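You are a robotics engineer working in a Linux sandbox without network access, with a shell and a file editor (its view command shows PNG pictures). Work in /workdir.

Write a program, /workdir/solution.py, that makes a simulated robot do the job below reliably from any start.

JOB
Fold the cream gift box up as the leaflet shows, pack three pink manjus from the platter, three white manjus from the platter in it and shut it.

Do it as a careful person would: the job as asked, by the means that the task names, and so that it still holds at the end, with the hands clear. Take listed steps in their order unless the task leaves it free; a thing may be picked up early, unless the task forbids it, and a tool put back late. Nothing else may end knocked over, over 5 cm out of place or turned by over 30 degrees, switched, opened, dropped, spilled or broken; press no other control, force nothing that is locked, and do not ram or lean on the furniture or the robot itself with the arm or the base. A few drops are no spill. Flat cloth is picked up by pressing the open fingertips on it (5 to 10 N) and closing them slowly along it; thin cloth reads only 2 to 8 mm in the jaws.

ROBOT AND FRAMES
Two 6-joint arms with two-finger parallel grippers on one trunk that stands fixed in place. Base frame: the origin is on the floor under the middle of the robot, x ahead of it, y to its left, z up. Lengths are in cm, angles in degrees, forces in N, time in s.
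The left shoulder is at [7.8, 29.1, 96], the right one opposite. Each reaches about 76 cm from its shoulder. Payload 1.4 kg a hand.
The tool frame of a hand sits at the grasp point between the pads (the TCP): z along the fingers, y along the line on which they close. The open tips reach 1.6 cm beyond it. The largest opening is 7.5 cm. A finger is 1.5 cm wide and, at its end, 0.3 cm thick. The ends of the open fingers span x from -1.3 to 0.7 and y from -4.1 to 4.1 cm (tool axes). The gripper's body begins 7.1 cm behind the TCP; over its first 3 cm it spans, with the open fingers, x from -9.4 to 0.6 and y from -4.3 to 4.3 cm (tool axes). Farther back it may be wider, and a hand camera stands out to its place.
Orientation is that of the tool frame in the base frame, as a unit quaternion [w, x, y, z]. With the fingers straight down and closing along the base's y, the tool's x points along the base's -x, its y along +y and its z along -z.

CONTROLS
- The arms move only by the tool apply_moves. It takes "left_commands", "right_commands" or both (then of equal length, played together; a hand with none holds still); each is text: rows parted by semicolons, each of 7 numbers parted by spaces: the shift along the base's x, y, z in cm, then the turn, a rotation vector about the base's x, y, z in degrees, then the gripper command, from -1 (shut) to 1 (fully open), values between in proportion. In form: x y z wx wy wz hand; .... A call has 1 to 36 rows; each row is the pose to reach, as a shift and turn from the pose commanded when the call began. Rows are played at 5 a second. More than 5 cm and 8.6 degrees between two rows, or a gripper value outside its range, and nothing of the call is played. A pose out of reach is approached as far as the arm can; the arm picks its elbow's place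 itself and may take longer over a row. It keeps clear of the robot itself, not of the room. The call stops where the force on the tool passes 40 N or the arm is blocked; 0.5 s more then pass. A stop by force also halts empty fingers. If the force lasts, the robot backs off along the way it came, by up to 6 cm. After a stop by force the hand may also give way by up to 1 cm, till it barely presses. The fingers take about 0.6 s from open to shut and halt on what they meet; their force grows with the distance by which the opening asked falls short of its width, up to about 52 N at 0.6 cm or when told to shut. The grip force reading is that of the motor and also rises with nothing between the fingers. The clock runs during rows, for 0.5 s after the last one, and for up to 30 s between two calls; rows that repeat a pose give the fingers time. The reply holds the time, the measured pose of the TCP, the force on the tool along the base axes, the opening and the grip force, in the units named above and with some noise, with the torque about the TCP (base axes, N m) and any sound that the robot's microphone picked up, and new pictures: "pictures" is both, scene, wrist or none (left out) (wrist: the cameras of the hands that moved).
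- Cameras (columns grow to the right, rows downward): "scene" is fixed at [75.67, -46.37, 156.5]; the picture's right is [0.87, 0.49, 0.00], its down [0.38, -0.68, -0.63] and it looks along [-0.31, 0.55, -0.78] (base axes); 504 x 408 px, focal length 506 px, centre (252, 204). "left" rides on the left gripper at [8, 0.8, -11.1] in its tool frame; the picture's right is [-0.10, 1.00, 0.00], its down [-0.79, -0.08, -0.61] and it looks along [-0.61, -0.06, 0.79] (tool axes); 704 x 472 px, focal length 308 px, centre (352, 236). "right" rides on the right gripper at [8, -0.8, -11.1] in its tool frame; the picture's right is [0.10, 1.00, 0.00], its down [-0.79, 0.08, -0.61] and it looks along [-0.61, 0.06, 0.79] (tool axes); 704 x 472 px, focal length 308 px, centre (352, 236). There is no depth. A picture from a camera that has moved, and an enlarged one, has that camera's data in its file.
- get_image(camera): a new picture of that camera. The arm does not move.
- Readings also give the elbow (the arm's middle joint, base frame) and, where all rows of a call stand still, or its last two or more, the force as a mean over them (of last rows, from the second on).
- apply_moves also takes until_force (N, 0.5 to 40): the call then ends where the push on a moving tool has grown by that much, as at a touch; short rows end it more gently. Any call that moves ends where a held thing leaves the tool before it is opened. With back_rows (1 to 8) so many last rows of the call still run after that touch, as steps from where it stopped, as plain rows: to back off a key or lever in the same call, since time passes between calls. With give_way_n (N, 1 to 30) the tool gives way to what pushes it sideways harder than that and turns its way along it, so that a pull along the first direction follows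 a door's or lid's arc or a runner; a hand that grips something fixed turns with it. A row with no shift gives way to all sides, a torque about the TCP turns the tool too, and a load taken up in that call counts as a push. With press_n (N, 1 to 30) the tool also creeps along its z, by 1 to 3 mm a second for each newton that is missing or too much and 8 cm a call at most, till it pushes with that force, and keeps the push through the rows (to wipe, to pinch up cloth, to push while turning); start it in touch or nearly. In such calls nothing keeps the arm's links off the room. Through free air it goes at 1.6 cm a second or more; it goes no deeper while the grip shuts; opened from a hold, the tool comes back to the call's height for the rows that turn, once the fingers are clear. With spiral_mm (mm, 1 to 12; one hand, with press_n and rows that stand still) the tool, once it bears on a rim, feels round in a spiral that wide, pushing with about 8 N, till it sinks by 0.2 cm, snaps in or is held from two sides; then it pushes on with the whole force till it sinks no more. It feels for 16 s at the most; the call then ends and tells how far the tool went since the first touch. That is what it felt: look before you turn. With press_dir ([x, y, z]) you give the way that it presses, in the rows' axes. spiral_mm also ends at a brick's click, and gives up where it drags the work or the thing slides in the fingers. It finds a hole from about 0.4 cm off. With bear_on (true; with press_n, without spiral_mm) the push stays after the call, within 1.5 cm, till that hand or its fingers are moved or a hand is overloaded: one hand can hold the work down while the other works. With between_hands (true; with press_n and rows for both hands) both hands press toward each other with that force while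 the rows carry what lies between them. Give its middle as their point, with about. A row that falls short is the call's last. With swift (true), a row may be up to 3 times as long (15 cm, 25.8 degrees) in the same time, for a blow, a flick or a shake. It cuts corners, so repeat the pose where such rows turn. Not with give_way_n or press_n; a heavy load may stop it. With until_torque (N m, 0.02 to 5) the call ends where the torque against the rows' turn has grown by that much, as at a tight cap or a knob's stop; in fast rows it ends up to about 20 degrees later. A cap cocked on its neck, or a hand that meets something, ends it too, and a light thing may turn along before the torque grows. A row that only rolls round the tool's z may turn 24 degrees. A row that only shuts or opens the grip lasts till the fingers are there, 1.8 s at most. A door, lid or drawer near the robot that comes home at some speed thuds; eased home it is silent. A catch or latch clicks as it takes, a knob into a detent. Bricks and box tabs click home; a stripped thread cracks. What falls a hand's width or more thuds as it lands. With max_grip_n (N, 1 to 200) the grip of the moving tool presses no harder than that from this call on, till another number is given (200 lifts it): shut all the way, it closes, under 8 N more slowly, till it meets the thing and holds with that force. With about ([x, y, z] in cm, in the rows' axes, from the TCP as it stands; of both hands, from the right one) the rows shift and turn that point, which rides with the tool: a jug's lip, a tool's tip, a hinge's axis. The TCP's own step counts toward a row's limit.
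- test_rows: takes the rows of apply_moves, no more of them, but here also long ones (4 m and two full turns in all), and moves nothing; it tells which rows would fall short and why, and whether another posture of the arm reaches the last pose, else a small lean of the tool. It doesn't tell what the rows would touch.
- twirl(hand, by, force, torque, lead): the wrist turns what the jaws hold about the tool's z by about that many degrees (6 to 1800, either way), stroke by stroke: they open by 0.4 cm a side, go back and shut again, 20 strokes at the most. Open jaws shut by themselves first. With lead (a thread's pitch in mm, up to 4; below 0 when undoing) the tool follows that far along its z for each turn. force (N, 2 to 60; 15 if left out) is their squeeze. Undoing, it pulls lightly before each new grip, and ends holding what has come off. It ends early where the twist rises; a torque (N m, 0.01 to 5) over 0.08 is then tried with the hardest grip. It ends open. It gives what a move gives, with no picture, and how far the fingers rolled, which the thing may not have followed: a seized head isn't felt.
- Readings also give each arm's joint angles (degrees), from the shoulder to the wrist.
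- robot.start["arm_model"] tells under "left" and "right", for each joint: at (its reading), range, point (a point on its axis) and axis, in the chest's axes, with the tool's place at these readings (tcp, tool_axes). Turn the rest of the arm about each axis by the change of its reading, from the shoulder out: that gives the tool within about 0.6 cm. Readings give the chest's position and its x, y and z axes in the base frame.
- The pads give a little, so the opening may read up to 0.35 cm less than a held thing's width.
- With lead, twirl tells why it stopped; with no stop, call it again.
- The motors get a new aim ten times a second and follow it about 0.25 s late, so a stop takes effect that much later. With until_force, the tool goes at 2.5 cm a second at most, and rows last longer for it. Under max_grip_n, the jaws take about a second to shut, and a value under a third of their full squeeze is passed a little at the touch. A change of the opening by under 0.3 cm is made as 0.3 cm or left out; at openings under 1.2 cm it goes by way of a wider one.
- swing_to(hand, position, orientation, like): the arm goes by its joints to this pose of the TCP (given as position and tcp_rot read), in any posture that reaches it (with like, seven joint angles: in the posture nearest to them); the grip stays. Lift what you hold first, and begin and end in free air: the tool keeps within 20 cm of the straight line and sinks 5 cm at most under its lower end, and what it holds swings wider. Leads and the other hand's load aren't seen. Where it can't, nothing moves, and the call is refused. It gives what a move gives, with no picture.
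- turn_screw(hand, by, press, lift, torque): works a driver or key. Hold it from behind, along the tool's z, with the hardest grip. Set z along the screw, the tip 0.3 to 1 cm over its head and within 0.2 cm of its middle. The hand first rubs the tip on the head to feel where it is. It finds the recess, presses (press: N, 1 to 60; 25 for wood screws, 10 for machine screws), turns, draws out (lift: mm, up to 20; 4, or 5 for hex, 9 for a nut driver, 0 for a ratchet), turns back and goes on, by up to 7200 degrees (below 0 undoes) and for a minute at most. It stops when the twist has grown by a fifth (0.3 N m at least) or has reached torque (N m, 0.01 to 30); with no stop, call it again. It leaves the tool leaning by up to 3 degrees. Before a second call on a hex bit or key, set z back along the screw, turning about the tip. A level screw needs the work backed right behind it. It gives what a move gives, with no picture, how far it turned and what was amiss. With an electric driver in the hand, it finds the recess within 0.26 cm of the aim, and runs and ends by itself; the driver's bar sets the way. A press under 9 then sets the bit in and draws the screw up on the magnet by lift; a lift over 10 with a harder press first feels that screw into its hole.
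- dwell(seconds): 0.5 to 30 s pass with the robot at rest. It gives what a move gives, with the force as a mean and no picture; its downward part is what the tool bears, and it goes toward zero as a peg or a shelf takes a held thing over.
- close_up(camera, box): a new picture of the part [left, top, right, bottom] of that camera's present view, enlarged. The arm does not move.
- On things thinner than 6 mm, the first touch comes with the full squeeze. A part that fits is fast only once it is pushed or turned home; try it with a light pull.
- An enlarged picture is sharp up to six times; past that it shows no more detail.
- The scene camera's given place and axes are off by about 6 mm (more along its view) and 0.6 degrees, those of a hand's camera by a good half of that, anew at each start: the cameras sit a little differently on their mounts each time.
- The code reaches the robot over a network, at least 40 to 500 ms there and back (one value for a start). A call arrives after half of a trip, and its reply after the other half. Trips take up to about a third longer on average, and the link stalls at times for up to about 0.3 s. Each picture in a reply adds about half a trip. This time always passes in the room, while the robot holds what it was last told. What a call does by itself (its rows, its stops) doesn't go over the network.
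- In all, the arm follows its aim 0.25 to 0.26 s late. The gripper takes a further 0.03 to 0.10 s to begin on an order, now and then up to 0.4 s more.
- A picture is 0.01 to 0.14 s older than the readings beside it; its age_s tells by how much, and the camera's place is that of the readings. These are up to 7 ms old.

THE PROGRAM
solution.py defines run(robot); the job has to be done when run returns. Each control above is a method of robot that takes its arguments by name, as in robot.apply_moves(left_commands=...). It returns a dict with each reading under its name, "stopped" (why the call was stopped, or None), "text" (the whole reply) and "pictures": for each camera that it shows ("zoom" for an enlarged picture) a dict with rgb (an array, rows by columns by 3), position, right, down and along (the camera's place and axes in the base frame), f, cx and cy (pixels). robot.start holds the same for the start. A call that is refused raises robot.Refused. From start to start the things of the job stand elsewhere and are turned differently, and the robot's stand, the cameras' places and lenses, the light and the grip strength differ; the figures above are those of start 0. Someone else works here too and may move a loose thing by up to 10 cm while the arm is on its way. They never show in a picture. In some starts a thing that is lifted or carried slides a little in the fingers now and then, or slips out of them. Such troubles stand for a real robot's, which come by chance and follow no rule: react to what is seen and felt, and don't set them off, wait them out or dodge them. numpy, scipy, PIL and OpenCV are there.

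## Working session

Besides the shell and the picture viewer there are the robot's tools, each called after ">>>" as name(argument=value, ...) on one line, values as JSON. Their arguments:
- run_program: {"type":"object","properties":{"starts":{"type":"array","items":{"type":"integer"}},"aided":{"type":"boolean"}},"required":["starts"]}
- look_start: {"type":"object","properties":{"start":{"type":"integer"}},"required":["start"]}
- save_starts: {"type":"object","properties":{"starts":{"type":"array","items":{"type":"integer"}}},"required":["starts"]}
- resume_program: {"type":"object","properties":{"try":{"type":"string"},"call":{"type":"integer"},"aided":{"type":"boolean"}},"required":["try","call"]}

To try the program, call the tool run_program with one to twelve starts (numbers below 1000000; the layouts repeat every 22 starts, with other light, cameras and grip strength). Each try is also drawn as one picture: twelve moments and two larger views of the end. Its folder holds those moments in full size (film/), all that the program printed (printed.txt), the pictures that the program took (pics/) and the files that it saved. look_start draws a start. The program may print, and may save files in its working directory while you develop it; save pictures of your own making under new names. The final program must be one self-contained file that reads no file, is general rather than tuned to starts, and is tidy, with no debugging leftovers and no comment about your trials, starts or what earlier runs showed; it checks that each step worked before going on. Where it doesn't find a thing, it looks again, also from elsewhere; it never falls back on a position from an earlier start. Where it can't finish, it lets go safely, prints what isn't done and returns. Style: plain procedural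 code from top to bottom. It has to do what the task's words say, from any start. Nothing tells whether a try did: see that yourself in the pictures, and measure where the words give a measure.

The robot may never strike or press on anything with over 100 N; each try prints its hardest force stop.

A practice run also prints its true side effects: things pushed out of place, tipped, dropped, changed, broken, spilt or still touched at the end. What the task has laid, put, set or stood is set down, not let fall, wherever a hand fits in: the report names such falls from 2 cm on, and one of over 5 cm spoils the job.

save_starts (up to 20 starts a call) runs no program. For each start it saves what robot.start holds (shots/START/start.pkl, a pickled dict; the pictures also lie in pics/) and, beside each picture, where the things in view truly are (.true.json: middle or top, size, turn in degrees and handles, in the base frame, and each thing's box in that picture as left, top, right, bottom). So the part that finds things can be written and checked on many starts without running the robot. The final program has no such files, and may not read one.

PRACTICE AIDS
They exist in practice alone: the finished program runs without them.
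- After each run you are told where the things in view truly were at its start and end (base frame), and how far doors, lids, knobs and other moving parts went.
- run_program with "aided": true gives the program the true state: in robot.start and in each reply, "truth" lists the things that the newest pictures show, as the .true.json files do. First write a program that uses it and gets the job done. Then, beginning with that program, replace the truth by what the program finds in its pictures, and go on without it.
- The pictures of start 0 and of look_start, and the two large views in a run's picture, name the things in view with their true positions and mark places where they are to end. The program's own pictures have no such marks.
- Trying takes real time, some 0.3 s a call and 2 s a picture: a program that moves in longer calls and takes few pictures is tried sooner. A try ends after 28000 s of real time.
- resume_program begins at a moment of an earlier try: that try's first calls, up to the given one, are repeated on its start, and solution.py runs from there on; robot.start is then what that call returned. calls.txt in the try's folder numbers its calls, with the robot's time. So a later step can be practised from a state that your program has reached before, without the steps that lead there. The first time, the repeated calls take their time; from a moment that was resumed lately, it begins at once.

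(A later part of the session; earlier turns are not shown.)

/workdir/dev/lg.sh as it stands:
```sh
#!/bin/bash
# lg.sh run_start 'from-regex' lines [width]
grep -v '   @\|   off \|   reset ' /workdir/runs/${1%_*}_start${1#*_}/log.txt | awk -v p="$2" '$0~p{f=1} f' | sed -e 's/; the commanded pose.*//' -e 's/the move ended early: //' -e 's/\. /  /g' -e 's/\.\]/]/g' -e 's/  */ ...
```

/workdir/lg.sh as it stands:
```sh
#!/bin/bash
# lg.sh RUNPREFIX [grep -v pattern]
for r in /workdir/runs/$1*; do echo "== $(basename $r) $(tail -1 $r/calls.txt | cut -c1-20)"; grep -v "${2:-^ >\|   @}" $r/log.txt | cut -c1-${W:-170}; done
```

```bash
cd /workdir; d=$(ls -d runs/*_start31 | tail -1); echo $d; dev/lg.sh ${d:5:3}_31 '.' 90 125 | grep -v joints | sed -e 's/(right hand): the arm was blocked.*/B/' | awk '/back wall|pack/{exit} {print}'
```

```text
runs/106_start31
 > fold the tuck flap l c0.0 lf6.9 p[0 29 3] z[-0 -0.1] r c0.7 lbe1.1 p[-3 17 0] z[-0.1 0.4] ap1.3
 # 279 stopped in row 34 B
[279] up L [0.2 28.2 1.9] e[0.2 0.8 -0.7] F[0 1 -0] g6.5 ls=89 lbe=91 lf=8 rbe=91 box[0.8 0.5]1
 # 280 stopped in row 10 B
 # 281 stopped in row 14 B
 # 282 stopped in row 21 B
[282] over L [0.1 24.5 3.1] e[0.1 0.2 0.2] F[-1 -0 -0] g3.8 lf=66 box[ 0.6 -2 ]0
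[283] again L [-0.1 22.5 3.1] e[-0.1 -1.7 0.2] F[-1 2 2] g3.8 lf=86 box[ 0.6 -2.5]0
 # 285 right hand out of reach, approached as far as the arm can: row 10 (row 10: the arm would meet the robot's body; short 
 # 285 stopped in row 11 B
Trying to fold the tuck flap: stopped in row 11 B
 # 292 right hand out of reach, approached as far as the arm can: row 1 (row 1: the arm is stretched; short by 1.9 cm and 2.0
 = [298] look u8.7 v23.4 -46 q0.56 e[-0.7 -0.9] 1 rbe100/91 lbe94/91 lf75/57
 = [300] look u8.7 v22.5 -46 q0.83 e[-0.1 -0.3] 1 lf60/57
 > move the box l c0.0 base2.9 p[10 3 7] z[0 0] 
[306] moved L [10.9 6.5 3.2] e[0 -0.1 -0.2] F[-1 -0 -1] g0.2 fw=89 wt=89 iw=90 rs=90 box[1.4 3.8]1
 = [309] look u9.4 v25.9 -45 q0.81 e[-0 -0.2] 0
 > fold the right wing l c0.0 lf3.7 p[12 19 3] z[-0.1 0 ] r c1.6 robot0.4 p[-4 17 0] z[0 0.6] ap0.6
 # 317 stopped in row 35 B
[317] up L [10.6 19.1 2.3] e[0.5 0.1 -0.4] F[-1 -0 -0] g6.5 lf=57 rlw=12 box[0.8 0.4]0
 # 319 stopped in row 9 B
 # 320 stopped in row 25 B
[320] over L [4.6 19.1 1.1] e[-0.9 0.1 -0.6] F[0 -1 2] g3.8 rlw=165 box[0.9 0.2]1
[321] again L [4.2 19.1 0.8] e[-1.4 0.1 -0.9] F[3 0 6] g3.8 rlw=172 box[0.8 0.2]1
 # 323 right hand out of reach, approached as far as the arm can: row 5 (row 5: the arm is stretched; short by 0.9 cm and 2.0
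Trying to fold the right wing: out of reach
 # 331 stopped in row 36 B
While withdrawing: stopped in row 36 B
 = [333] look u9.2 v25.7 -44 q0.81 e[-0.1 -0.2] 0 rlw107/103
 > fold the left wing l c0.0 robot3.1 p[-12 19 3] z[0.1 0 ] r c1.5 rlw0.5 p[4 19 0] z[-0.5 0.3] ap0.4
 # 335 stopped in row 30 B
Trying to fold the left wing: stopped in row 30 B
 short right 7.6449070108597965 0.5 [ 52 90.62 3.5 73.12 61.38 -82.5 ] [ 52.52 85.49 3.5 61 61.6 -81.9 ] [52.6, 85.8, 0.0, 2.
While withdrawing: the right hand cannot reach [41.2 19.1 82.8]
 short right 7.6449070108597965 0.5 [ 52 90.62 3.5 73.12 61.38 -82.5 ] [ 52.52 85.49 3.5 61 61.6 -81.9 ] [52.6, 85.8, 0.0, 2.
While withdrawing: the right hand cannot reach [41.2 19.1 82.8]
 # 339 stopped in row 36 B
While withdrawing: stopped in row 36 B
 = [341] look u9.2 v25.7 -44 q0.79 e[-0 -0.2] 0 llw-0
 > fold the left wing l c0.3 robot3.1 p[-12 19 3] z[0.1 -0 ] r c1.7 rlw0.6 p[4 17 0] z[-0.1 0.6] ap0.9
 # 345 stopped in row 2 B
Trying to fold the left wing: stopped in row 2 B
 # 350 stopped in row 34 B
While withdrawing: stopped in row 34 B
 = [352] look u9.2 v25.6 -44 q0.79 e[-0 -0.2] 0 llw-0
 > fold the left wing l c0.9 robot3.1 p[-12 19 3] z[0.1 -0 ] r c0.9 rlw1.1 p[4 15 0] z[-0.3 0.4] ap1.2
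 # 354 stopped in row 30 B
Trying to fold the left wing: stopped in row 30 B
 short right 6.798500357505944 1.0 [52.75 88.07 3.5 77.69 74.98 0.73] [53.3 83.89 3.5 63.12 75.2 1.3 ] [53.3, 84.5, 0.0, 1.3,
While withdrawing: the right hand cannot reach [37.7 16.6 82.9]
 short right 6.798500357505944 1.0 [52.75 88.07 3.5 77.69 74.98 0.73] [53.3 83.89 3.5 63.12 75.2 1.3 ] [53.3, 84.5, 0.0, 1.3,
While withdrawing: the right hand cannot reach [37.7 16.6 82.9]
 # 358 stopped in row 34 B
While withdrawing: stopped in row 34 B
 = [360] look u9.2 v25.7 -44 q0.79 e[-0 -0.2] 0 llw-0
 > fold the left wing l c0.4 robot3.1 p[-12 19 3] z[0.1 -0 ] r c1.5 rlw0.6 p[4 17 0] z[-0.1 0.6] ap0.9
 # 364 stopped in row 2 B
Trying to fold the left wing: stopped in row 2 B
 = [371] look u9.2 v25.7 -44 q0.79 e[-0 -0.2] 0 llw-0
 > fold the left wing l c0.3 lf3.1 p[-12 21 3] z[0.1 0 ] r c2.0 rlw0.6 p[4 19 0] z[-0.1 0.6] ap0.9
 # 378 stopped in row 36 B
Trying to fold the left wing: stopped in row 36 B
 = [389] look u9.0 v25.2 -44 q0.77 e[ 0 -0.2] 1 llw10/15
 > fold the left wing l c0.1 robot2.5 p[-12 19 4] z[0.2 -0 ] r c0.6 rlw0.8 p[4 17 0] z[-0.1 0.4] ap0.7
[397] over L [-4.9 19.2 1.5] e[0.7 0.2 -0.3] F[-2 -1 4] g3.8 llw=157 rlw=103 box[0.9 0.4]1
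 = [405] look u9.0 v25.2 -44 q0.81 e[ 0 -0.2] 1 llw94
 > move the box l c0.0 base2.9 p[10 3 7] z[0 0] 
[411] moved L [21.1 9.3 3.1] e[-0.2 -0.1 -0.3] F[-3 -0 -1] g0.2 rfe=90 box[11.8 6.9]-0
 = [414] look u19.7 v31.9 -45 q0.84 e[-0 -0.1] 1
```

```bash
cd /workdir
dev/lg.sh 106_31 '> shut the lid' 200 135 | grep -v joints | grep -v '^ short' | awk '/Trying/||/look/||/\] (lid|free|lower|tuck|in|press) /' | sed -e 's/ F\[[^]]*\]//g' -e 's/ g[0-9.]*//g' | head -34
```

```text
[560] lid L [2.9 6.4 5.7] e[-0.1 1.3 -0.7] bw=90 l=7 box[ 0.6 -3.3]-3
[562] free L [2.8 5.2 5.8] e[-0.2 0.3 -0.4] bw=74 l=5 box[-0.5 -7 ]-8
 = [563] look u19.1 v31.4 -54 q0.28 e[-5.7 -4.3] 1 rbe87/91 wt80/88 iw100/91 bw90/74 l9/5 rlw108/103 llw117
[565] tuck L [2.6 4.3 5.8] e[-0.4 -0.6 -0.4] R [3.7 -3.5 9.6] e[0.7 1.6 0.9] box[-0.7 -7.8]-9
[566] in L [1.9 3.4 4.5] e[-1.1 -1 -1 ] R [3.6 -3.9 7.3] e[0.6 1.8 1.2] bw=82 box[-0.8 -8 ]-9
[571] press L [-0.9 4.3 1.6] e[-3.9 0.1 -3.2] bw=90 box[-0.9 -8.1]-8
 = [576] look u18.9 v32.6 -51 q0.26 e[-7.5 -5.9] -3 bw106/44 l100/3 lf-3/57
 = [578] look u17.7 v23.1 -54 q0.73 e[ 0.1 -0.1] 0 bw43 l4 lf57
 = [589] look u19.6 v31.9 -45 q0.80 e[ 0 -0.2] 1
[608] lid L [3 6.3 5.6] e[-0 1.2 -0.9] bw=90 l=9 box[ 0.9 -3.3]-5
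[610] free L [2.8 5.2 5.7] e[-0.2 0.3 -0.5] bw=72 l=6 box[-0 -7.4]-8
 = [611] look u19.4 v28.3 -52 q0.28 e[-3.4 -2.7] -1 wt80/88 iw100/91 bw89/72 l-1/6
[613] tuck L [2.6 4.3 5.8] e[-0.4 -0.5 -0.4] R [3.7 -3.6 9.5] e[0.7 1.4 0.8] bw=76 box[-0.1 -7.6]-8
[614] in L [2.2 3.5 4.4] e[-0.8 -1 -1.1] R [3.6 -3.9 7.3] e[0.6 1.7 1.2] bw=85 box[-0.1 -7.7]-8
[619] press L [0.1 4.7 1.8] e[-2.9 0.4 -2.9] bw=89 box[-0.1 -7.7]-8
 = [624] look u19.8 v31.7 -51 q0.30 e[-6.4 -5.2] -2 bw94/44 l87/4 lf81/57
 = [626] look u18.7 v23.5 -54 q0.70 e[ 0.1 -0.2] 1 bw44 l5 lf57
 = [637] look u19.5 v31.8 -45 q0.78 e[ 0 -0.2] 1
[656] lid L [2.9 6.2 5.6] e[-0.1 1.2 -0.8] bw=90 l=12 rbe=90 box[ 0.9 -3.1]-5
[658] free L [2.9 5.2 5.8] e[-0.1 0.3 -0.4] wt=88 iw=92 bw=78 l=9 box[-0.2 -6.3]-8
 = [659] look u19.1 v29.5 -52 q0.29 e[-3.6 -2.9] -1 wt80/88 iw100/92 bw90/78 l9 rlw110 llw114 lf60
[661] tuck L [2.6 4.2 5.9] e[-0.4 -0.7 -0.3] R [3.7 -3.4 9.7] e[0.7 1.6 1 ] bw=73 box[-0.7 -7.9]-9
[662] in L [1.7 3.2 4.3] e[-1.3 -1.3 -1.3] R [3.5 -3.9 7.4] e[0.5 1.8 1.4] bw=78 l=8 box[-0.9 -8.6]-9
[667] press L [-1 4.4 1.4] e[-4 0.2 -3.3] bw=84 box[-1.1 -8.7]-9
 = [672] look u18.9 v31.0 -52 q0.29 e[-6.9 -5.4] -2 bw90/44 l91/6 lf66/57
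 = [674] look u17.7 v22.4 -54 q0.72 e[ 0 -0.2] 0 rbe88 bw44 l6 lf56
 = [685] look u19.7 v31.8 -45 q0.76 e[-0 -0.1] 1
[704] lid L [3.1 6 6.1] e[0.2 1 -0.4] bw=90 l=16 box[ 0.8 -3.2]-4
[706] free L [2.9 5.2 5.9] e[-0.1 0.4 -0.3] lbe=90 bw=83 l=13 box[-0.2 -5.4]-7
 = [707] look u19.3 v30.5 -51 q0.30 e[-3.6 -3 ] -1 wt80/87 iw100/92 bw90/83 l21/13 rlw26/103 lf49
[709] tuck L [2.7 4.1 6 ] e[-0.3 -0.8 -0.2] R [3.5 -3.6 9.6] e[0.5 1.4 0.9] bw=75 l=12 box[-0.7 -7.5]-10
[710] in L [2.1 3.7 4.6] e[-0.9 -0.8 -1 ] R [3.4 -4 7.3] e[0.4 1.7 1.3] bw=82 l=10 box[-0.8 -7.6]-10
[715] press L [-0.7 4.5 1.6] e[-3.7 0.3 -3.2] bw=89 l=12 box[-0.9 -7.7]-10
 = [720] look u19.4 v32.5 -52 q0.29 e[-7.3 -5.7] -2 bw93/45 l111/9 lf68/57
```

```bash
cd /workdir; dev/lg.sh 106_31 '> shut the lid' 4 170; grep -h '\] seat R\|\] lid L' runs/097_start4[47]/log.txt runs/099_start39/log.txt | tail -9 | grep -v ' g0.[89]\| g1.[0-2]' | sed -e 's/\. /  /g' -e 's/  */ /g' | cut -c1-130; for d in runs/097_* runs/099_*; do echo -n "$(grep -o ' rlw[0-9/]*' $d/log.txt | grep '[0-9]' | grep -v 'rlw[0-9]$' | head -40 | tr -d ' ' | awk '{sub("rlw",""); split($0,a,"/"); v=(a[2]!=""?a[2]:a[1]); if(v>60&&!s){s=v}} END{printf s}')/$(grep 'look' $d/log.txt | grep -o ' llw[0-9/]*' | tr -d ' ' | awk '{sub("llw",""); split($0,a,"/"); v=(a[2]!=""?a[2]:a[1]); if(v>60&&!s){s=v}} END{printf s}') "; done
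```

```text
 > shut the lid l c1.7 rbe1.0 p[3 28 10] z[0.6 -0.2] r c1.7 robot-0.3 p[3 -10 7] z[-0.2 0.6] ap1.1
[544] seat R [3.4 -12.3 -0 ] e[0.4 -4.9 -4.7] F[-0 0 2] g1.8 box[0.8 0.4]1
[560] lid L [2.9 6.4 5.7] e[-0.1 1.3 -0.7] F[0 5 -1] g7.4 bw=90 l=7 box[ 0.6 -3.3]-3
[562] free L [2.8 5.2 5.8] e[-0.2 0.3 -0.4] F[3 4 -2] g7.4 bw=74 l=5 box[-0.5 -7 ]-8
[483] lid L [0.1 5.4 6.4] e[0.1 0.3 -0.1] F[0 4 0.] g7.4 bw=90 l=58 box[0.6 0.4]-0
[489] seat R [1.7 -7.8 4.6] e[0.2 -0.4 -0.1] F[1 -7 15.] g1.9 fw=91 box[0.8 0.3]-0
[505] lid L [1.6 5.6 6.3] e[0.1 0.5 -0.1] F[0 3 0.] g7.4 bw=90 l=57 box[0.8 0.3]-0
[473] seat R [3.1 -7.9 4.4] e[0.1 -0.5 -0.3] F[2 -7 15.] g1.9 box[0.1 0.4]0
[489] lid L [3.1 5.5 6.3] e[0.1 0.4 -0.2] F[1 4 1.] g7.4 bw=90 l=57 box[0.1 0.4]0
95/91 96/94 97/97 76/91 98/91 98/89 81/94 97/96 95/94 94/92 98/94 96/95 96/94 99/94 101/91 95/94 79/ 95/95 
```

```bash
cd /workdir; ls; cat mk.sh; diff -r bak/src_099 src | head -300
```

```text
__pycache__
bak
dev
lg.sh
mk.sh
mont.py
pics
runs
shots
solution.py
src
start0
tab.py
view
#!/bin/bash
# ./mk.sh aided|seeing|final ["RESUME tuple"] [extra files]
cd /workdir; mode=$1; resume=${2:-None}; shift; shift
case $mode in
aided) ( cat src/[12356]*.py; echo 'SL=[SLOT,mirror(SLOT)]'; sed -e '/^from model/d' -e 's/project(/project0(/g' -e 's/SLOTS/SL/' dev/edge.py; cat dev/vis0.py dev/hooks.py dev/aided.py "$@"; echo "RESUME=$resume" ) > solution.py;;
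seeing) ( cat src/[1-6]*.py dev/hooks.py dev/watch.py "$@"; echo "RESUME=$resume" ) > solution.py;;
final) cat src/[1-6]*.py | sed -e '/  #D$/d' -e 's/; show(.*  #S$//' > solution.py;;
esac
python3 -m py_compile solution.py
diff -r bak/src_099/1_core.py src/1_core.py
47a48,51
> class Blocked(Stop):
>     """All rows were played, but the robot has taken the holding hand for blocked and dropped the pushes."""
> 
> 
279a284
>         blocked = len(waiting) == len(batch) and 'row %d (%s hand): the arm was blocked' % (len(batch), S['holder']) in (reply['stopped'] or '')
285c290,291
<             restart(h, aims[played][h] + lagging[h] if slip and h in rows else None)
---
>             known = h in rows and (slip or blocked and h != S['holder'])
>             restart(h, None if not known else aims[played][h] + lagging[h] if slip else aims[-1][h])
289a296,297
>         if blocked:
>             raise Blocked('the holding hand is taken for blocked')
diff -r bak/src_099/5_fold.py src/5_fold.py
68c68,69
<     move(speed=0.7, **{h: [way(w['p'] + 0.4 * UP), way(w['p'], push=6 * unit(w['push']))]})
---
>     with suppress(Blocked):
>         move(speed=0.7, **{h: [way(w['p'] + 0.4 * UP), way(w['p'], push=6 * unit(w['push']))]})
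81c82,83
<             move(speed=speed, hold=hold, options=options, **{a['hand']: path, b['hand']: counter})
---
>             with suppress(Blocked):
>                 move(speed=speed, hold=hold, options=options, **{a['hand']: path, b['hand']: counter})
112c114,116
<     move(speed=1.0, **{h: [way(push=np.zeros(3)), way(p - 2.5 * R[:, 2])]})
---
>     with suppress(Stop):
>         move(**{h: way(push=np.zeros(3))})
>     move(speed=1.0, **{h: way(p - 2.5 * R[:, 2])})
281a286,287
>         if not S['push'][a['hand']].any():
>             move(speed=1.0, **{a['hand']: path[-1]}); show('again', [a['hand']])  #S
379a386,387
> # Presses on the wall top: the grip, the force, the further tipping, and how high the fingertips may stand before it.
> PRESSES = [(12, 29, 8, 3.2), (12, 29, 8, 3.2), (12, 32, 10, 3.4), (10, 32, 14, 3.5), (16, 35, 14, 3.6), (10, 35, 10, 3.7), (12, 35, 18, 3.8)]
403c411,413
<         options.append((abs(tilt) * 5 + (0.2 - lean) * 3, h, path, ('iw', 'wt', 'fw', 'rfe', 'lfe', 'base', 'palm')))
---
>         q = posture(h, path[-1]['p'], path[-1]['R'])
>         straight_elbow = 0 if q is None else max(0, 45 - q[2]) / 8
>         options.append((abs(tilt) * 5 + (0.2 - lean) * 3 + straight_elbow, h, path, ('iw', 'wt', 'fw', 'rfe', 'lfe', 'base', 'palm')))
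427,428c437,438
<     for grip, force, lever in ((12, 29, 8), (12, 29, 8), (12, 32, 10), (10, 32, 14), (16, 35, 14), (10, 35, 10), (12, 35, 18)):
<         with suppress(Stop):
---
>     for grip, force, lever, highest in PRESSES:
>         with suppress(Trouble):
431,432c441,442
<         if pinched and pose(h)[0][2] < TABLE + 3.2:
<             with suppress(Stop):
---
>         if pinched and pose(h)[0][2] < TABLE + highest:
>             with suppress(Trouble):
439,440c449,451
<             work(a, b, [tipped]); show('relaxed', [h])  #S
<         with suppress(Stop):
---
>             with suppress(Trouble):
>                 work(a, b, [tipped]); show('relaxed', [h])  #S
>         with suppress(Trouble):
446c457
<     with suppress(Stop):
---
>     with suppress(Trouble):
```

```bash
cd /workdir; cat src/6_pack.py
```

```text
# ---------------------------------------------------------------- packing
GRIP_POINT = np.array([-0.25, 0.0, -0.9])
SLOTS = {'pink': [(0, -3.0), (-6.0, -3.0), (6.0, -3.0)], 'white': [(0, 3.2), (-6.0, 3.2), (6.0, 3.2)]}
CARRY_HEIGHT = TABLE + 7.8


def grips(h, centre, gap, touch):
    """Ways to stand over a manju with level jaws, each a path from the carrying height down to it."""
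    options = []
    for bearing, pitch in product(range(-90, 91, 15), (-15, 0, 10, 20, 27, 34, 40, 45, 49, 52)):
        ahead = turn(bearing * UP) @ radial(h, centre)
        R = turn(-pitch * cross(UP, ahead)) @ frame(-UP, -ahead)
        p = centre + 0.2 * UP - R @ GRIP_POINT
        path = [way(p + rise * UP, R, gap) for rise in (CARRY_HEIGHT - centre[2], 3, 1.5, 0)]
        q = posture(h, path[0]['p'], R)
        if q is not None:
            straight_elbow = max(0, 41 - q[2]) / 8
            options.append((abs(bearing) / 150 + abs(pitch) / 80 + straight_elbow, h, path, touch))
    return ranked(options, enough=0.8)


def pitch_of(way_in):
    return np.degrees(np.arcsin(-way_in['path'][0]['R'][2, 0]))


def free_places(colour):
    """Places on the floor of the box for a manju, with the cost of each."""
    inside = [m['at'] for m in S['manjus'] if in_box(m['at'])]
    places = []
    for row in SLOTS:
        for i, (x, y) in enumerate(SLOTS[row]):
            shifts = sorted(product(np.arange(-1, 1.1, 0.5), repeat=2), key=lambda d: np.hypot(*d))
            spots = [W(x + dx, y + dy, 1.7) for dx, dy in shifts if abs(x + dx) < 6.6 and -3.6 < y + dy < 3.8]
            spots = [p for p in spots if all(np.linalg.norm(p - q) > 5.2 for q in inside)]
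            if spots:
                places.append((3 * (row != colour) + 0.5 * (i > 0), spots[0]))
    return sorted(places, key=lambda o: o[0])[:3]


def crossings(h, start, end):
    """Ways to carry a manju from over one place to over another, straight or round the wing."""
    options, spin = [], rotvec(end['R'] @ start['R'].T)
    for via in [(start['p'] + end['p']) / 2] + [W(11, y, CARRY_HEIGHT - TABLE - 0.7) for y in (-4, 0, 4)]:
        places = np.r_[np.linspace(start['p'], via, 4), np.linspace(via, end['p'], 4)[1:]]
        gone = np.r_[0, np.cumsum(np.linalg.norm(np.diff(places, axis=0), axis=1))]
        path = [way(p, turn(spin * part / (gone[-1] + 1e-9)) @ start['R'], 4.5) for p, part in zip(places, gone)]
        options.append((gone[-1] / 8, h, path, [name for name in PANELS if name not in family(['bw'])]))
    return ranked(options, enough=3.0)


def take_hold(h, manju, down):
    """Go down a path to where the hand sees the manju, and close on it gently. Returns the path as it was taken."""
    travel(h, down[0]['p'], down[0]['R'], down[0]['gap'])
    move(speed=1.5, hold=1, **{h: down[1]})
    try:
        shift = (sight_manju(h, manju) - manju['at']) * [1, 1, 0]
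        path = [dict(w, p=w['p'] + shift) for w in down]
        move(speed=1.0, hold=1, **{h: path[1:3]})
        settle(h)
        move(speed=0.7, hold=1, **{h: way(aim(h)[0] + path[3]['p'] - path[2]['p'])}); show('down', [h])  #S
        move(hold=8, options=dict(max_grip_n=3.5), **{h: way(gap=0.0)}); show('grip', [h])  #S
        if not 3.4 < S['reply'][h + '_finger_gap'] < 5.2:
            raise Trouble('the manju is not in the jaws')
    except Trouble:
        move(speed=1.5, **{h: [way(gap=down[0]['gap']), way(), way(), down[0]]})
        park(h)
        raise
    return path


def set_down(h, path, above):
    """Lower the manju along a path till it stands, let go of it and rise again."""
    move(speed=1.0, hold=1, **{h: [dict(w, p=w['p'] + above * UP, gap=0.0) for w in path[1:3]]})
    settle(h)
    move(speed=0.5, hold=1, **{h: way(aim(h)[0] - 1.4 * UP)}); show('set', [h])  #S
    held = S['reply'][h + '_finger_gap'] > 3.4
    move(hold=3, **{h: way(gap=path[0]['gap'])})
    move(speed=1.0, options=dict(max_grip_n=200), **{h: [way(aim(h)[0] + 1.5 * UP), path[1], path[0]]})
    if not held:
        raise Trouble('the manju has slipped out')


def transfer(manju):
    """Take a manju gently, carry it low over the wall and set it down in the box."""
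    S['manjus'] = [m for m in S['manjus'] if m is not manju]
    try:
        plans = []
        for h in HANDS:
            picks = grips(h, manju['at'], 5.9 if in_box(manju['at']) else 7.0, ('table', 'platter'))
            for cost, place in free_places(manju['colour']) if picks else ():
                for a, b in product(picks, grips(h, place, 5.7, ('table',))):
                    tilt = abs(pitch_of(a) - pitch_of(b))
                    plans.append((cost + a['cost'] + b['cost'] - 3 * (a['room'] + b['room']) + tilt / 12 + 9 * (tilt > 25),
                                  tilt, a, b, place))
    finally:
        S['manjus'].append(manju)
    for _, tilt, a, b, place in sorted(plans, key=lambda o: o[0])[:30]:
        across = crossings(a['hand'], a['path'][0], b['path'][0])
        if across and across[0]['room'] > 1:
            break
    else:
        raise NoRoom('the manju is out of reach')
    debug('pack', a, b, across[0])  #D
    h, over, across = a['hand'], b['path'], across[0]['path']
    down = take_hold(h, manju, a['path'])
    low = down[3]['p'][2] - pose(h)[0][2]
    try:
        move(speed=1.5, spin=5, **{h: [dict(w, gap=0.0) for w in across]})
        confirm_box()
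    except Trouble:
        if S['reply'][h + '_finger_gap'] > 3.4:
            move(speed=1.5, spin=5, **{h: [dict(w, gap=0.0) for w in across[:0:-1] + down[:1]]})
            set_down(h, down, -low)
        raise
    set_down(h, over, 1.6 * np.sin(np.radians(tilt)) - low)
    manju.update(at=place, packed=True)
    park(h)


def rim_pushes(p, inward, step, cost):
    """Ways to push at a point of the platter's rim with shut fingers."""
    options = []
    for h, pitch, side, roll in product(HANDS, (0, 20, 35, 45, 55), range(-30, 31, 15), (-80, -40, 0, 40, 80)):
        if from_shoulder(h, p) < 55 + 0.4 * pitch:
            R = tool(h, p, pitch, side, roll)
            path = [way(p - 1.6 * inward + z * UP, R, 0.0, -force * UP) for z, force in ((4, 0), (0.5, 0), (-0.1, 2))]
            path.append(way(p - 0.1 * UP, R, 0.0, 2.5 * inward - 2 * UP))
            if posture(h, p + step, R) is not None:
                options.append((cost + pitch / 100 + abs(side) / 80 + abs(roll) / 400, h, path, ('table', 'platter')))
    return options


def astray(pushed):
    """The share of their limits that the platter's shift and turn have used up."""
    return max(np.hypot(*pushed[:2]) / 5, abs(pushed[2]) / 30)


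def push_platter(cost):
    """Push the platter where the slide and turn to be expected cost least, and keep count of them."""
    centre, axes, half = S['things']['platter']
    heavy = np.mean([centre] + [m['at'] for m in S['manjus'] if not m['packed']], 0)
    pushes = []
    for k, sense, offset, slant, length in product((0, 1), (-1, 1), np.linspace(-0.8, 0.8, 9), (-15, 0, 15), (1.5, 2.5, 3.5)):
        inward = sense * axes[:, k]
        p = centre - (half[k] + 0.4) * inward + offset * half[1 - k] * axes[:, 1 - k]
        step, lever = length * turn(slant * UP) @ inward, (p - heavy) * [1, 1, 0]
        spin = cross(lever, step) / (80 + lever @ lever)
        shift = step + cross(spin, centre - p)
        if beside_platter(S['box'], shift) > 0.5 and ((centre + shift) @ BEARING)[1] > S['front'] + 8:
            pushes.append((cost(shift, np.degrees(spin)) + 5 * abs(spin[2]), p, inward, step, shift))
    for price, p, inward, step, shift in sorted((o for o in pushes if o[0] < -0.3), key=lambda o: o[0]):
        for a in ranked(rim_pushes(p, inward, step, price))[:1]:
            debug('move the platter', a); print('   expect', step @ BEARING, shift @ BEARING)  #D
            h, path = a['hand'], a['path']
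            travel(h, path[0]['p'], path[0]['R'], 0.0)
            move(speed=0.7, hold=1, **{h: path[1:] + [way(path[3]['p'] + step)]}); show('pushed', [h])  #S
            move(speed=1.0, **{h: [way(aim(h)[0] - 1.5 * inward, push=np.zeros(3)), way(path[0]['p'] + step)]})
            park(h)
            S['things']['platter'] = centre + shift, axes, half
            look()
            now = S['things']['platter']
            S['pushed'] = S['pushed'] + now[0] - centre + rotvec(now[1] @ axes.T)
            print('   pushed', S['pushed'] @ BEARING)  #D
            return
    raise NoRoom('no room to move the platter')


def distance(point):
    return min(from_shoulder(h, point) for h in HANDS)


def fetch(manju):
    """Bring the platter a little nearer for a manju on it that lies too far away."""
    def cost(shift, spin):
        moved = manju['at'] + shift + cross(np.radians(spin), manju['at'] - centre)
        return max(distance(moved) - distance(manju['at']), -3) + 2 * max(0, astray(S['pushed'] + shift + spin) - 0.75)

    centre, axes, half = S['things']['platter']
    if distance(manju['at']) < 62 or box_distance((manju['at'] - centre) @ axes, half) > 2:
        raise Trouble('there is no room for a hand at the manju')
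    push_platter(cost)


def bring_food():
    """Bring all manjus within reach while they still load the platter evenly, so that it slides straight."""
    def far():
        return [m for m in S['manjus'] if not m['packed'] and all(
            posture(h, m['at'] + 1.2 * radial(h, m['at']), tool(h, m['at'], 52)) is None for h in HANDS)]

    with suppress(Trouble):
        persist('bring the platter nearer', lambda: not far(), lambda: fetch(far()[0]), (), tries=3)


def put_platter_back():
    persist('put the platter back', lambda: astray(S['pushed']) < 0.87,
            lambda: push_platter(lambda shift, spin: 5 * (max(0.4, astray(S['pushed'] + shift + spin)) - astray(S['pushed']))), ())


def pack(colour):
    def left():
        return sorted((m for m in S['manjus'] if m['colour'] == colour and not m['packed']),
                      key=lambda m: (not in_box(m['at']), (m['at'] @ BEARING)[1]))

    def step():
        manju = left()[S['attempt'] // 2 % len(left())]
        slots = [W(x, y, 1.7) for row in SLOTS.values() for x, y in row]
        if not manju['seen']:
            park(*HANDS, aside=1.0)
        elif np.linalg.norm(slots - manju['at'], axis=1).min() < 0.9:
            manju['packed'] = True
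        else:
            try:
                transfer(manju)
            except NoRoom:
                fetch(manju)

    for count in (2, 1, 0):
        persist('pack a %s manju' % colour, lambda: len(left()) <= count, step, (), lambda: bring(20, 32), tries=7)


# ---------------------------------------------------------------- shutting

def tucking(x, R):
    """Waypoints of a fingertip that bends the flap in and goes down with it behind the front wall."""
    flap, path = angle('lf'), []
    for lid, bend in ((64, flap - 30), (64, flap), (64, (flap + 112) / 2), (64, 112), (70, 112), (75, 108)):
        p, P = on_panel('lf', x, 30.0, bw=90, l=lid, lf=bend)
        p = p - 0.25 * P[:, 2] + V(0, 0.6, 0)
        path.append(way(p, R, 0.0, 0.07 * max(0, bend - flap) * unit(W(x, 7.65, 5.3) - p)))
    return path + [way(W(x, -10.5, 7.5), R, 0.0, np.zeros(3))]


def tuckers(h):
    """Ways for a hand to pin the front wall while the lid comes over, and then to tuck the flap."""
    options = []
    for x, pitch, slant, flip in product((0, 1.5, 3), (0.85, 1.1), (-0.3, 0, 0.3), (-1, 1)):
        R = leaning((slant, pitch, -1), (flip, 0, 0))
        seat = finger(R, UP, W(x, -6.7, 5.3), 1.8, -9 * UP)
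        path = [way(seat['p'] + V(0, y, z), R, 1.8, np.zeros(3)) for y, z in ((-2.5, 2.5), (-0.1, 0.8))] + [seat]
        path.append(dict(path[1], p=path[1]['p'] + V(0, -1, 0.4), gap=2.4))
        path += [way(W(x, y, z), R, 0.0, np.zeros(3)) for y, z in ((-10.3, 6.3), (-10.8, 10))]
        options.append((abs(x) / 5 + abs(slant) * 2 + 1.1 - pitch, h, path + tucking(x, R), ('fw', 'wt', 'iw', 'rfe', 'lfe')))
    return options


def astride(x, pitch, flip, lid, force):
    """A waypoint with one open finger behind the back wall and the other on the lid."""
    slope = np.radians(90 - lid)
    R = leaning((pitch, -np.tan(slope + np.arcsin(1.5 * np.cos(slope) / 7.6)), -1), (flip, 0, 0))
    return finger(R, V(0, 1, 0), W(x, 7.85, 4.0), 7.4, force * V(0, -np.sin(slope), -np.cos(slope)), bw=90, l=lid)


def lid_swings():
    """Ways for the left hand to swing the lid over and to end astride its crease."""
    back, lid = angle('bw'), min(angle('l'), 53)
    upright = min(lid + 8, 54)
    states = [dict(bw=a, l=b) for a, b in np.linspace((back, lid), (90, upright), 2 + int(max(0, 90 - back)) // 10)]
    states += [dict(bw=90, l=a) for a in np.linspace(upright, 56, 2 + int(56 - upright) // 10)[1:]]
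    # A lid that is creased already is pushed low, or it would bend on and its wings would catch the back ears.
    depths = ([20, 70, 115, 146], [0.5, 2.5, 3, 9.8]) if lid < 12 else ([20, 80, 105, 144, 146], [0.5, 2.5, 12.5, 12, 9.8])
    options = []
    for x, pitch, lean, flip in product((0, 1.5, 3), (0, 0.2, 0.4, 0.6, 0.8), (0.15, 0.3, 0.5), (-1, 1)):
        path = []
        for state in states:
            total = state['bw'] + state['l']
            edge, P = on_panel('l', x, 27.25, **state)
            fingers = pitch * np.interp(total, [60, 150], [1, 0.6]), -np.interp(total, [30, 80, 146], [lean, 0.55, 0.7]), -1
            R = leaning(fingers, (flip, 0, 0))
            depth = np.interp(total, *depths)
            p = touching(R, edge, P[:, 2], P[:, 1], depth)[0]
            force = np.interp(depth, [9.8, 12.5], [1.3, 2.5])
            path.append(finger(R, V(0, -1, 0), p, np.interp(total, [100, 146], [0, 7.4]), force * P[:, 2], **state))
        shutting = [astride(x, 0.6 * pitch, flip, l, force) for l, force in ((58, 1.5), (64, 1.5), (70, 2), (77, 5), (90, 10))]
        behind = dict(shutting[0], p=shutting[0]['p'] + V(0, 1.6, -0.6), push=-1.5 * UP)
        before = dict(path[0], p=path[0]['p'] + V(0, 2.5, 0), push=np.zeros(3))
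        path = [dict(before, p=before['p'] + 3 * UP), before] + path + [behind] + shutting
        options.append((abs(x) / 10 + pitch + 2 * (0.5 - lean), 'left', path, ('l', 'lf', 'bw')))
    return options


def shut_lid():
    def offset(a, b):
        return abs((a['path'][-1]['p'] - b['path'][-1]['p']) @ V(1, 0, 0))

    def backing(w, tuck):
        return dict(w, push=w['push'] - 0.6 * tuck['push'] * [1, 1, 0])

    a, b = choose_pair(lid_swings(), tuckers, 'shut the lid', offset)
    h, path, k, pin, origin = a['hand'], a['path'], b['hand'], b['path'], W(0, 0, 0)
    travel(k, pin[0]['p'], pin[0]['R'], pin[0]['gap'], confirm_box)
    move(speed=0.7, hold=1, **{k: pin[1:3]}); show('seat', [k])  #S
    travel(h, path[0]['p'], path[0]['R'], path[0]['gap'])
    move(speed=1.0, **{h: path[1:3]})
    for w in path[3:-4]:
        move(speed=0.7, hold=1, **{h: w})
        if miss(h) @ unit(w['push']) > 1.3:
            raise Trouble('the lid sticks')
    show('lid', [h])  #D
    with suppress(Slip):
        move(speed=0.7, **{k: [way(gap=2.4, push=np.zeros(3)), pin[3]]})
    move(speed=0.7, **{k: pin[3:6], h: [path[-5], path[-5], path[-4]]}); show('free', [h])  #S
    for _ in range(4):
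        short, slid = 63 - sight_lid(62), W(0, 0, 0) - origin
        if short < 2.5:
            break
        shift, origin = slid if np.linalg.norm(slid) > 0.3 else -0.08 * min(short, 5) * UP, W(0, 0, 0)
        path = [dict(w, p=w['p'] + shift) for w in path]
        move(speed=0.7, hold=1, **{h: path[-4]}); show('lower', [h])  #S
    tuck = tucking((pin[2]['p'] - W(0, 0, 0)) @ V(1, 0, 0), pin[2]['R'])
    move(speed=0.5, **{k: tuck[:2]})
    move(speed=0.4, hold=1, **{k: tuck[2:4], h: [backing(path[-4], w) for w in tuck[2:4]]}); show('tuck')  #S
    move(speed=0.3, hold=1, **{k: tuck[4:6], h: [backing(w, t) for w, t in zip(path[-3:], tuck[4:6])]}); show('in')  #S
    move(speed=0.4, hold=1, **{k: way(push=np.zeros(3)), h: path[-2]})
    move(speed=0.7, **{k: tuck[6]})
    S['angle'].update(bw=90, l=80, lf=95)
    park(k)
    move(speed=0.5, hold=1, **{h: path[-1]})
    bear_on_lid(h)


def bear_on_lid(h):
    move(hold=2, **{h: way(push=-14 * UP)}); show('press', [h])  #S
    call('dwell', seconds=8)
    S['angle'].update(bw=90, l=90, lf=88)
    move(speed=0.5, **{h: [way(push=np.zeros(3)), way(aim(h)[0] + V(0, 0.5, 4))]})
    park(h)
    call('dwell', seconds=5)


def press_lid():
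    """Press down a lid whose flap is in but which stands a little open."""
    options = []
    for h, x, y, pitch in product(HANDS, (-3, 0, 3), (20, 23), (0, 15, 30)):
        ajar, shut = on_panel('l', x, y)[0], on_panel('l', x, y, bw=90, l=90)[0]
        R = tool(h, shut, pitch)
        options.append((abs(x) / 6 + (23 - y) / 6 + pitch / 30, h, [way(ajar + 3 * UP, R, 0.0), way(shut, R, 0.0)], ('l', 'lf')))
    a = choose(options, 'press the lid down')
    h, (above, down) = a['hand'], a['path']
    travel(h, above['p'], above['R'], 0.0, confirm_box)
    move(speed=0.5, **{h: down})
    bear_on_lid(h)


def shut_box():
    def tucked():
        return angle('bw') + angle('l') > 163

    persist('shut the lid', lambda: angle('bw') > 80 and angle('bw') + angle('l') > 174.5,
            lambda: press_lid() if tucked() else shut_lid(), ('bw', 'l', 'lf'), lambda: tucked() or bring(20, 32))


# ---------------------------------------------------------------- the job

def run(robot):
    steps = [('find the things and calibrate the arms', survey),
             ('fold the tray', fold_tray),
             ('fold the back wall, the wings and the flap', fold_lid),
             ('bring the manjus within reach', bring_food),
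             ('pack the pink manjus', lambda: pack('pink')),
             ('pack the white manjus', lambda: pack('white')),
             ('leave the platter at its place', put_platter_back),
             ('shut the box', shut_box)]
    begin(robot)
    steps = resumed(robot, steps)  #D
    for i, (_, step) in enumerate(steps):
        try:
            step()
        except (Trouble, ArithmeticError, LookupError, ValueError) as trouble:
            withdraw()
            print('Stopped: %s. Not done: %s.' % (trouble, '; '.join(what for what, _ in steps[i:])))
            return
    print('The box is folded, packed and shut.')
```

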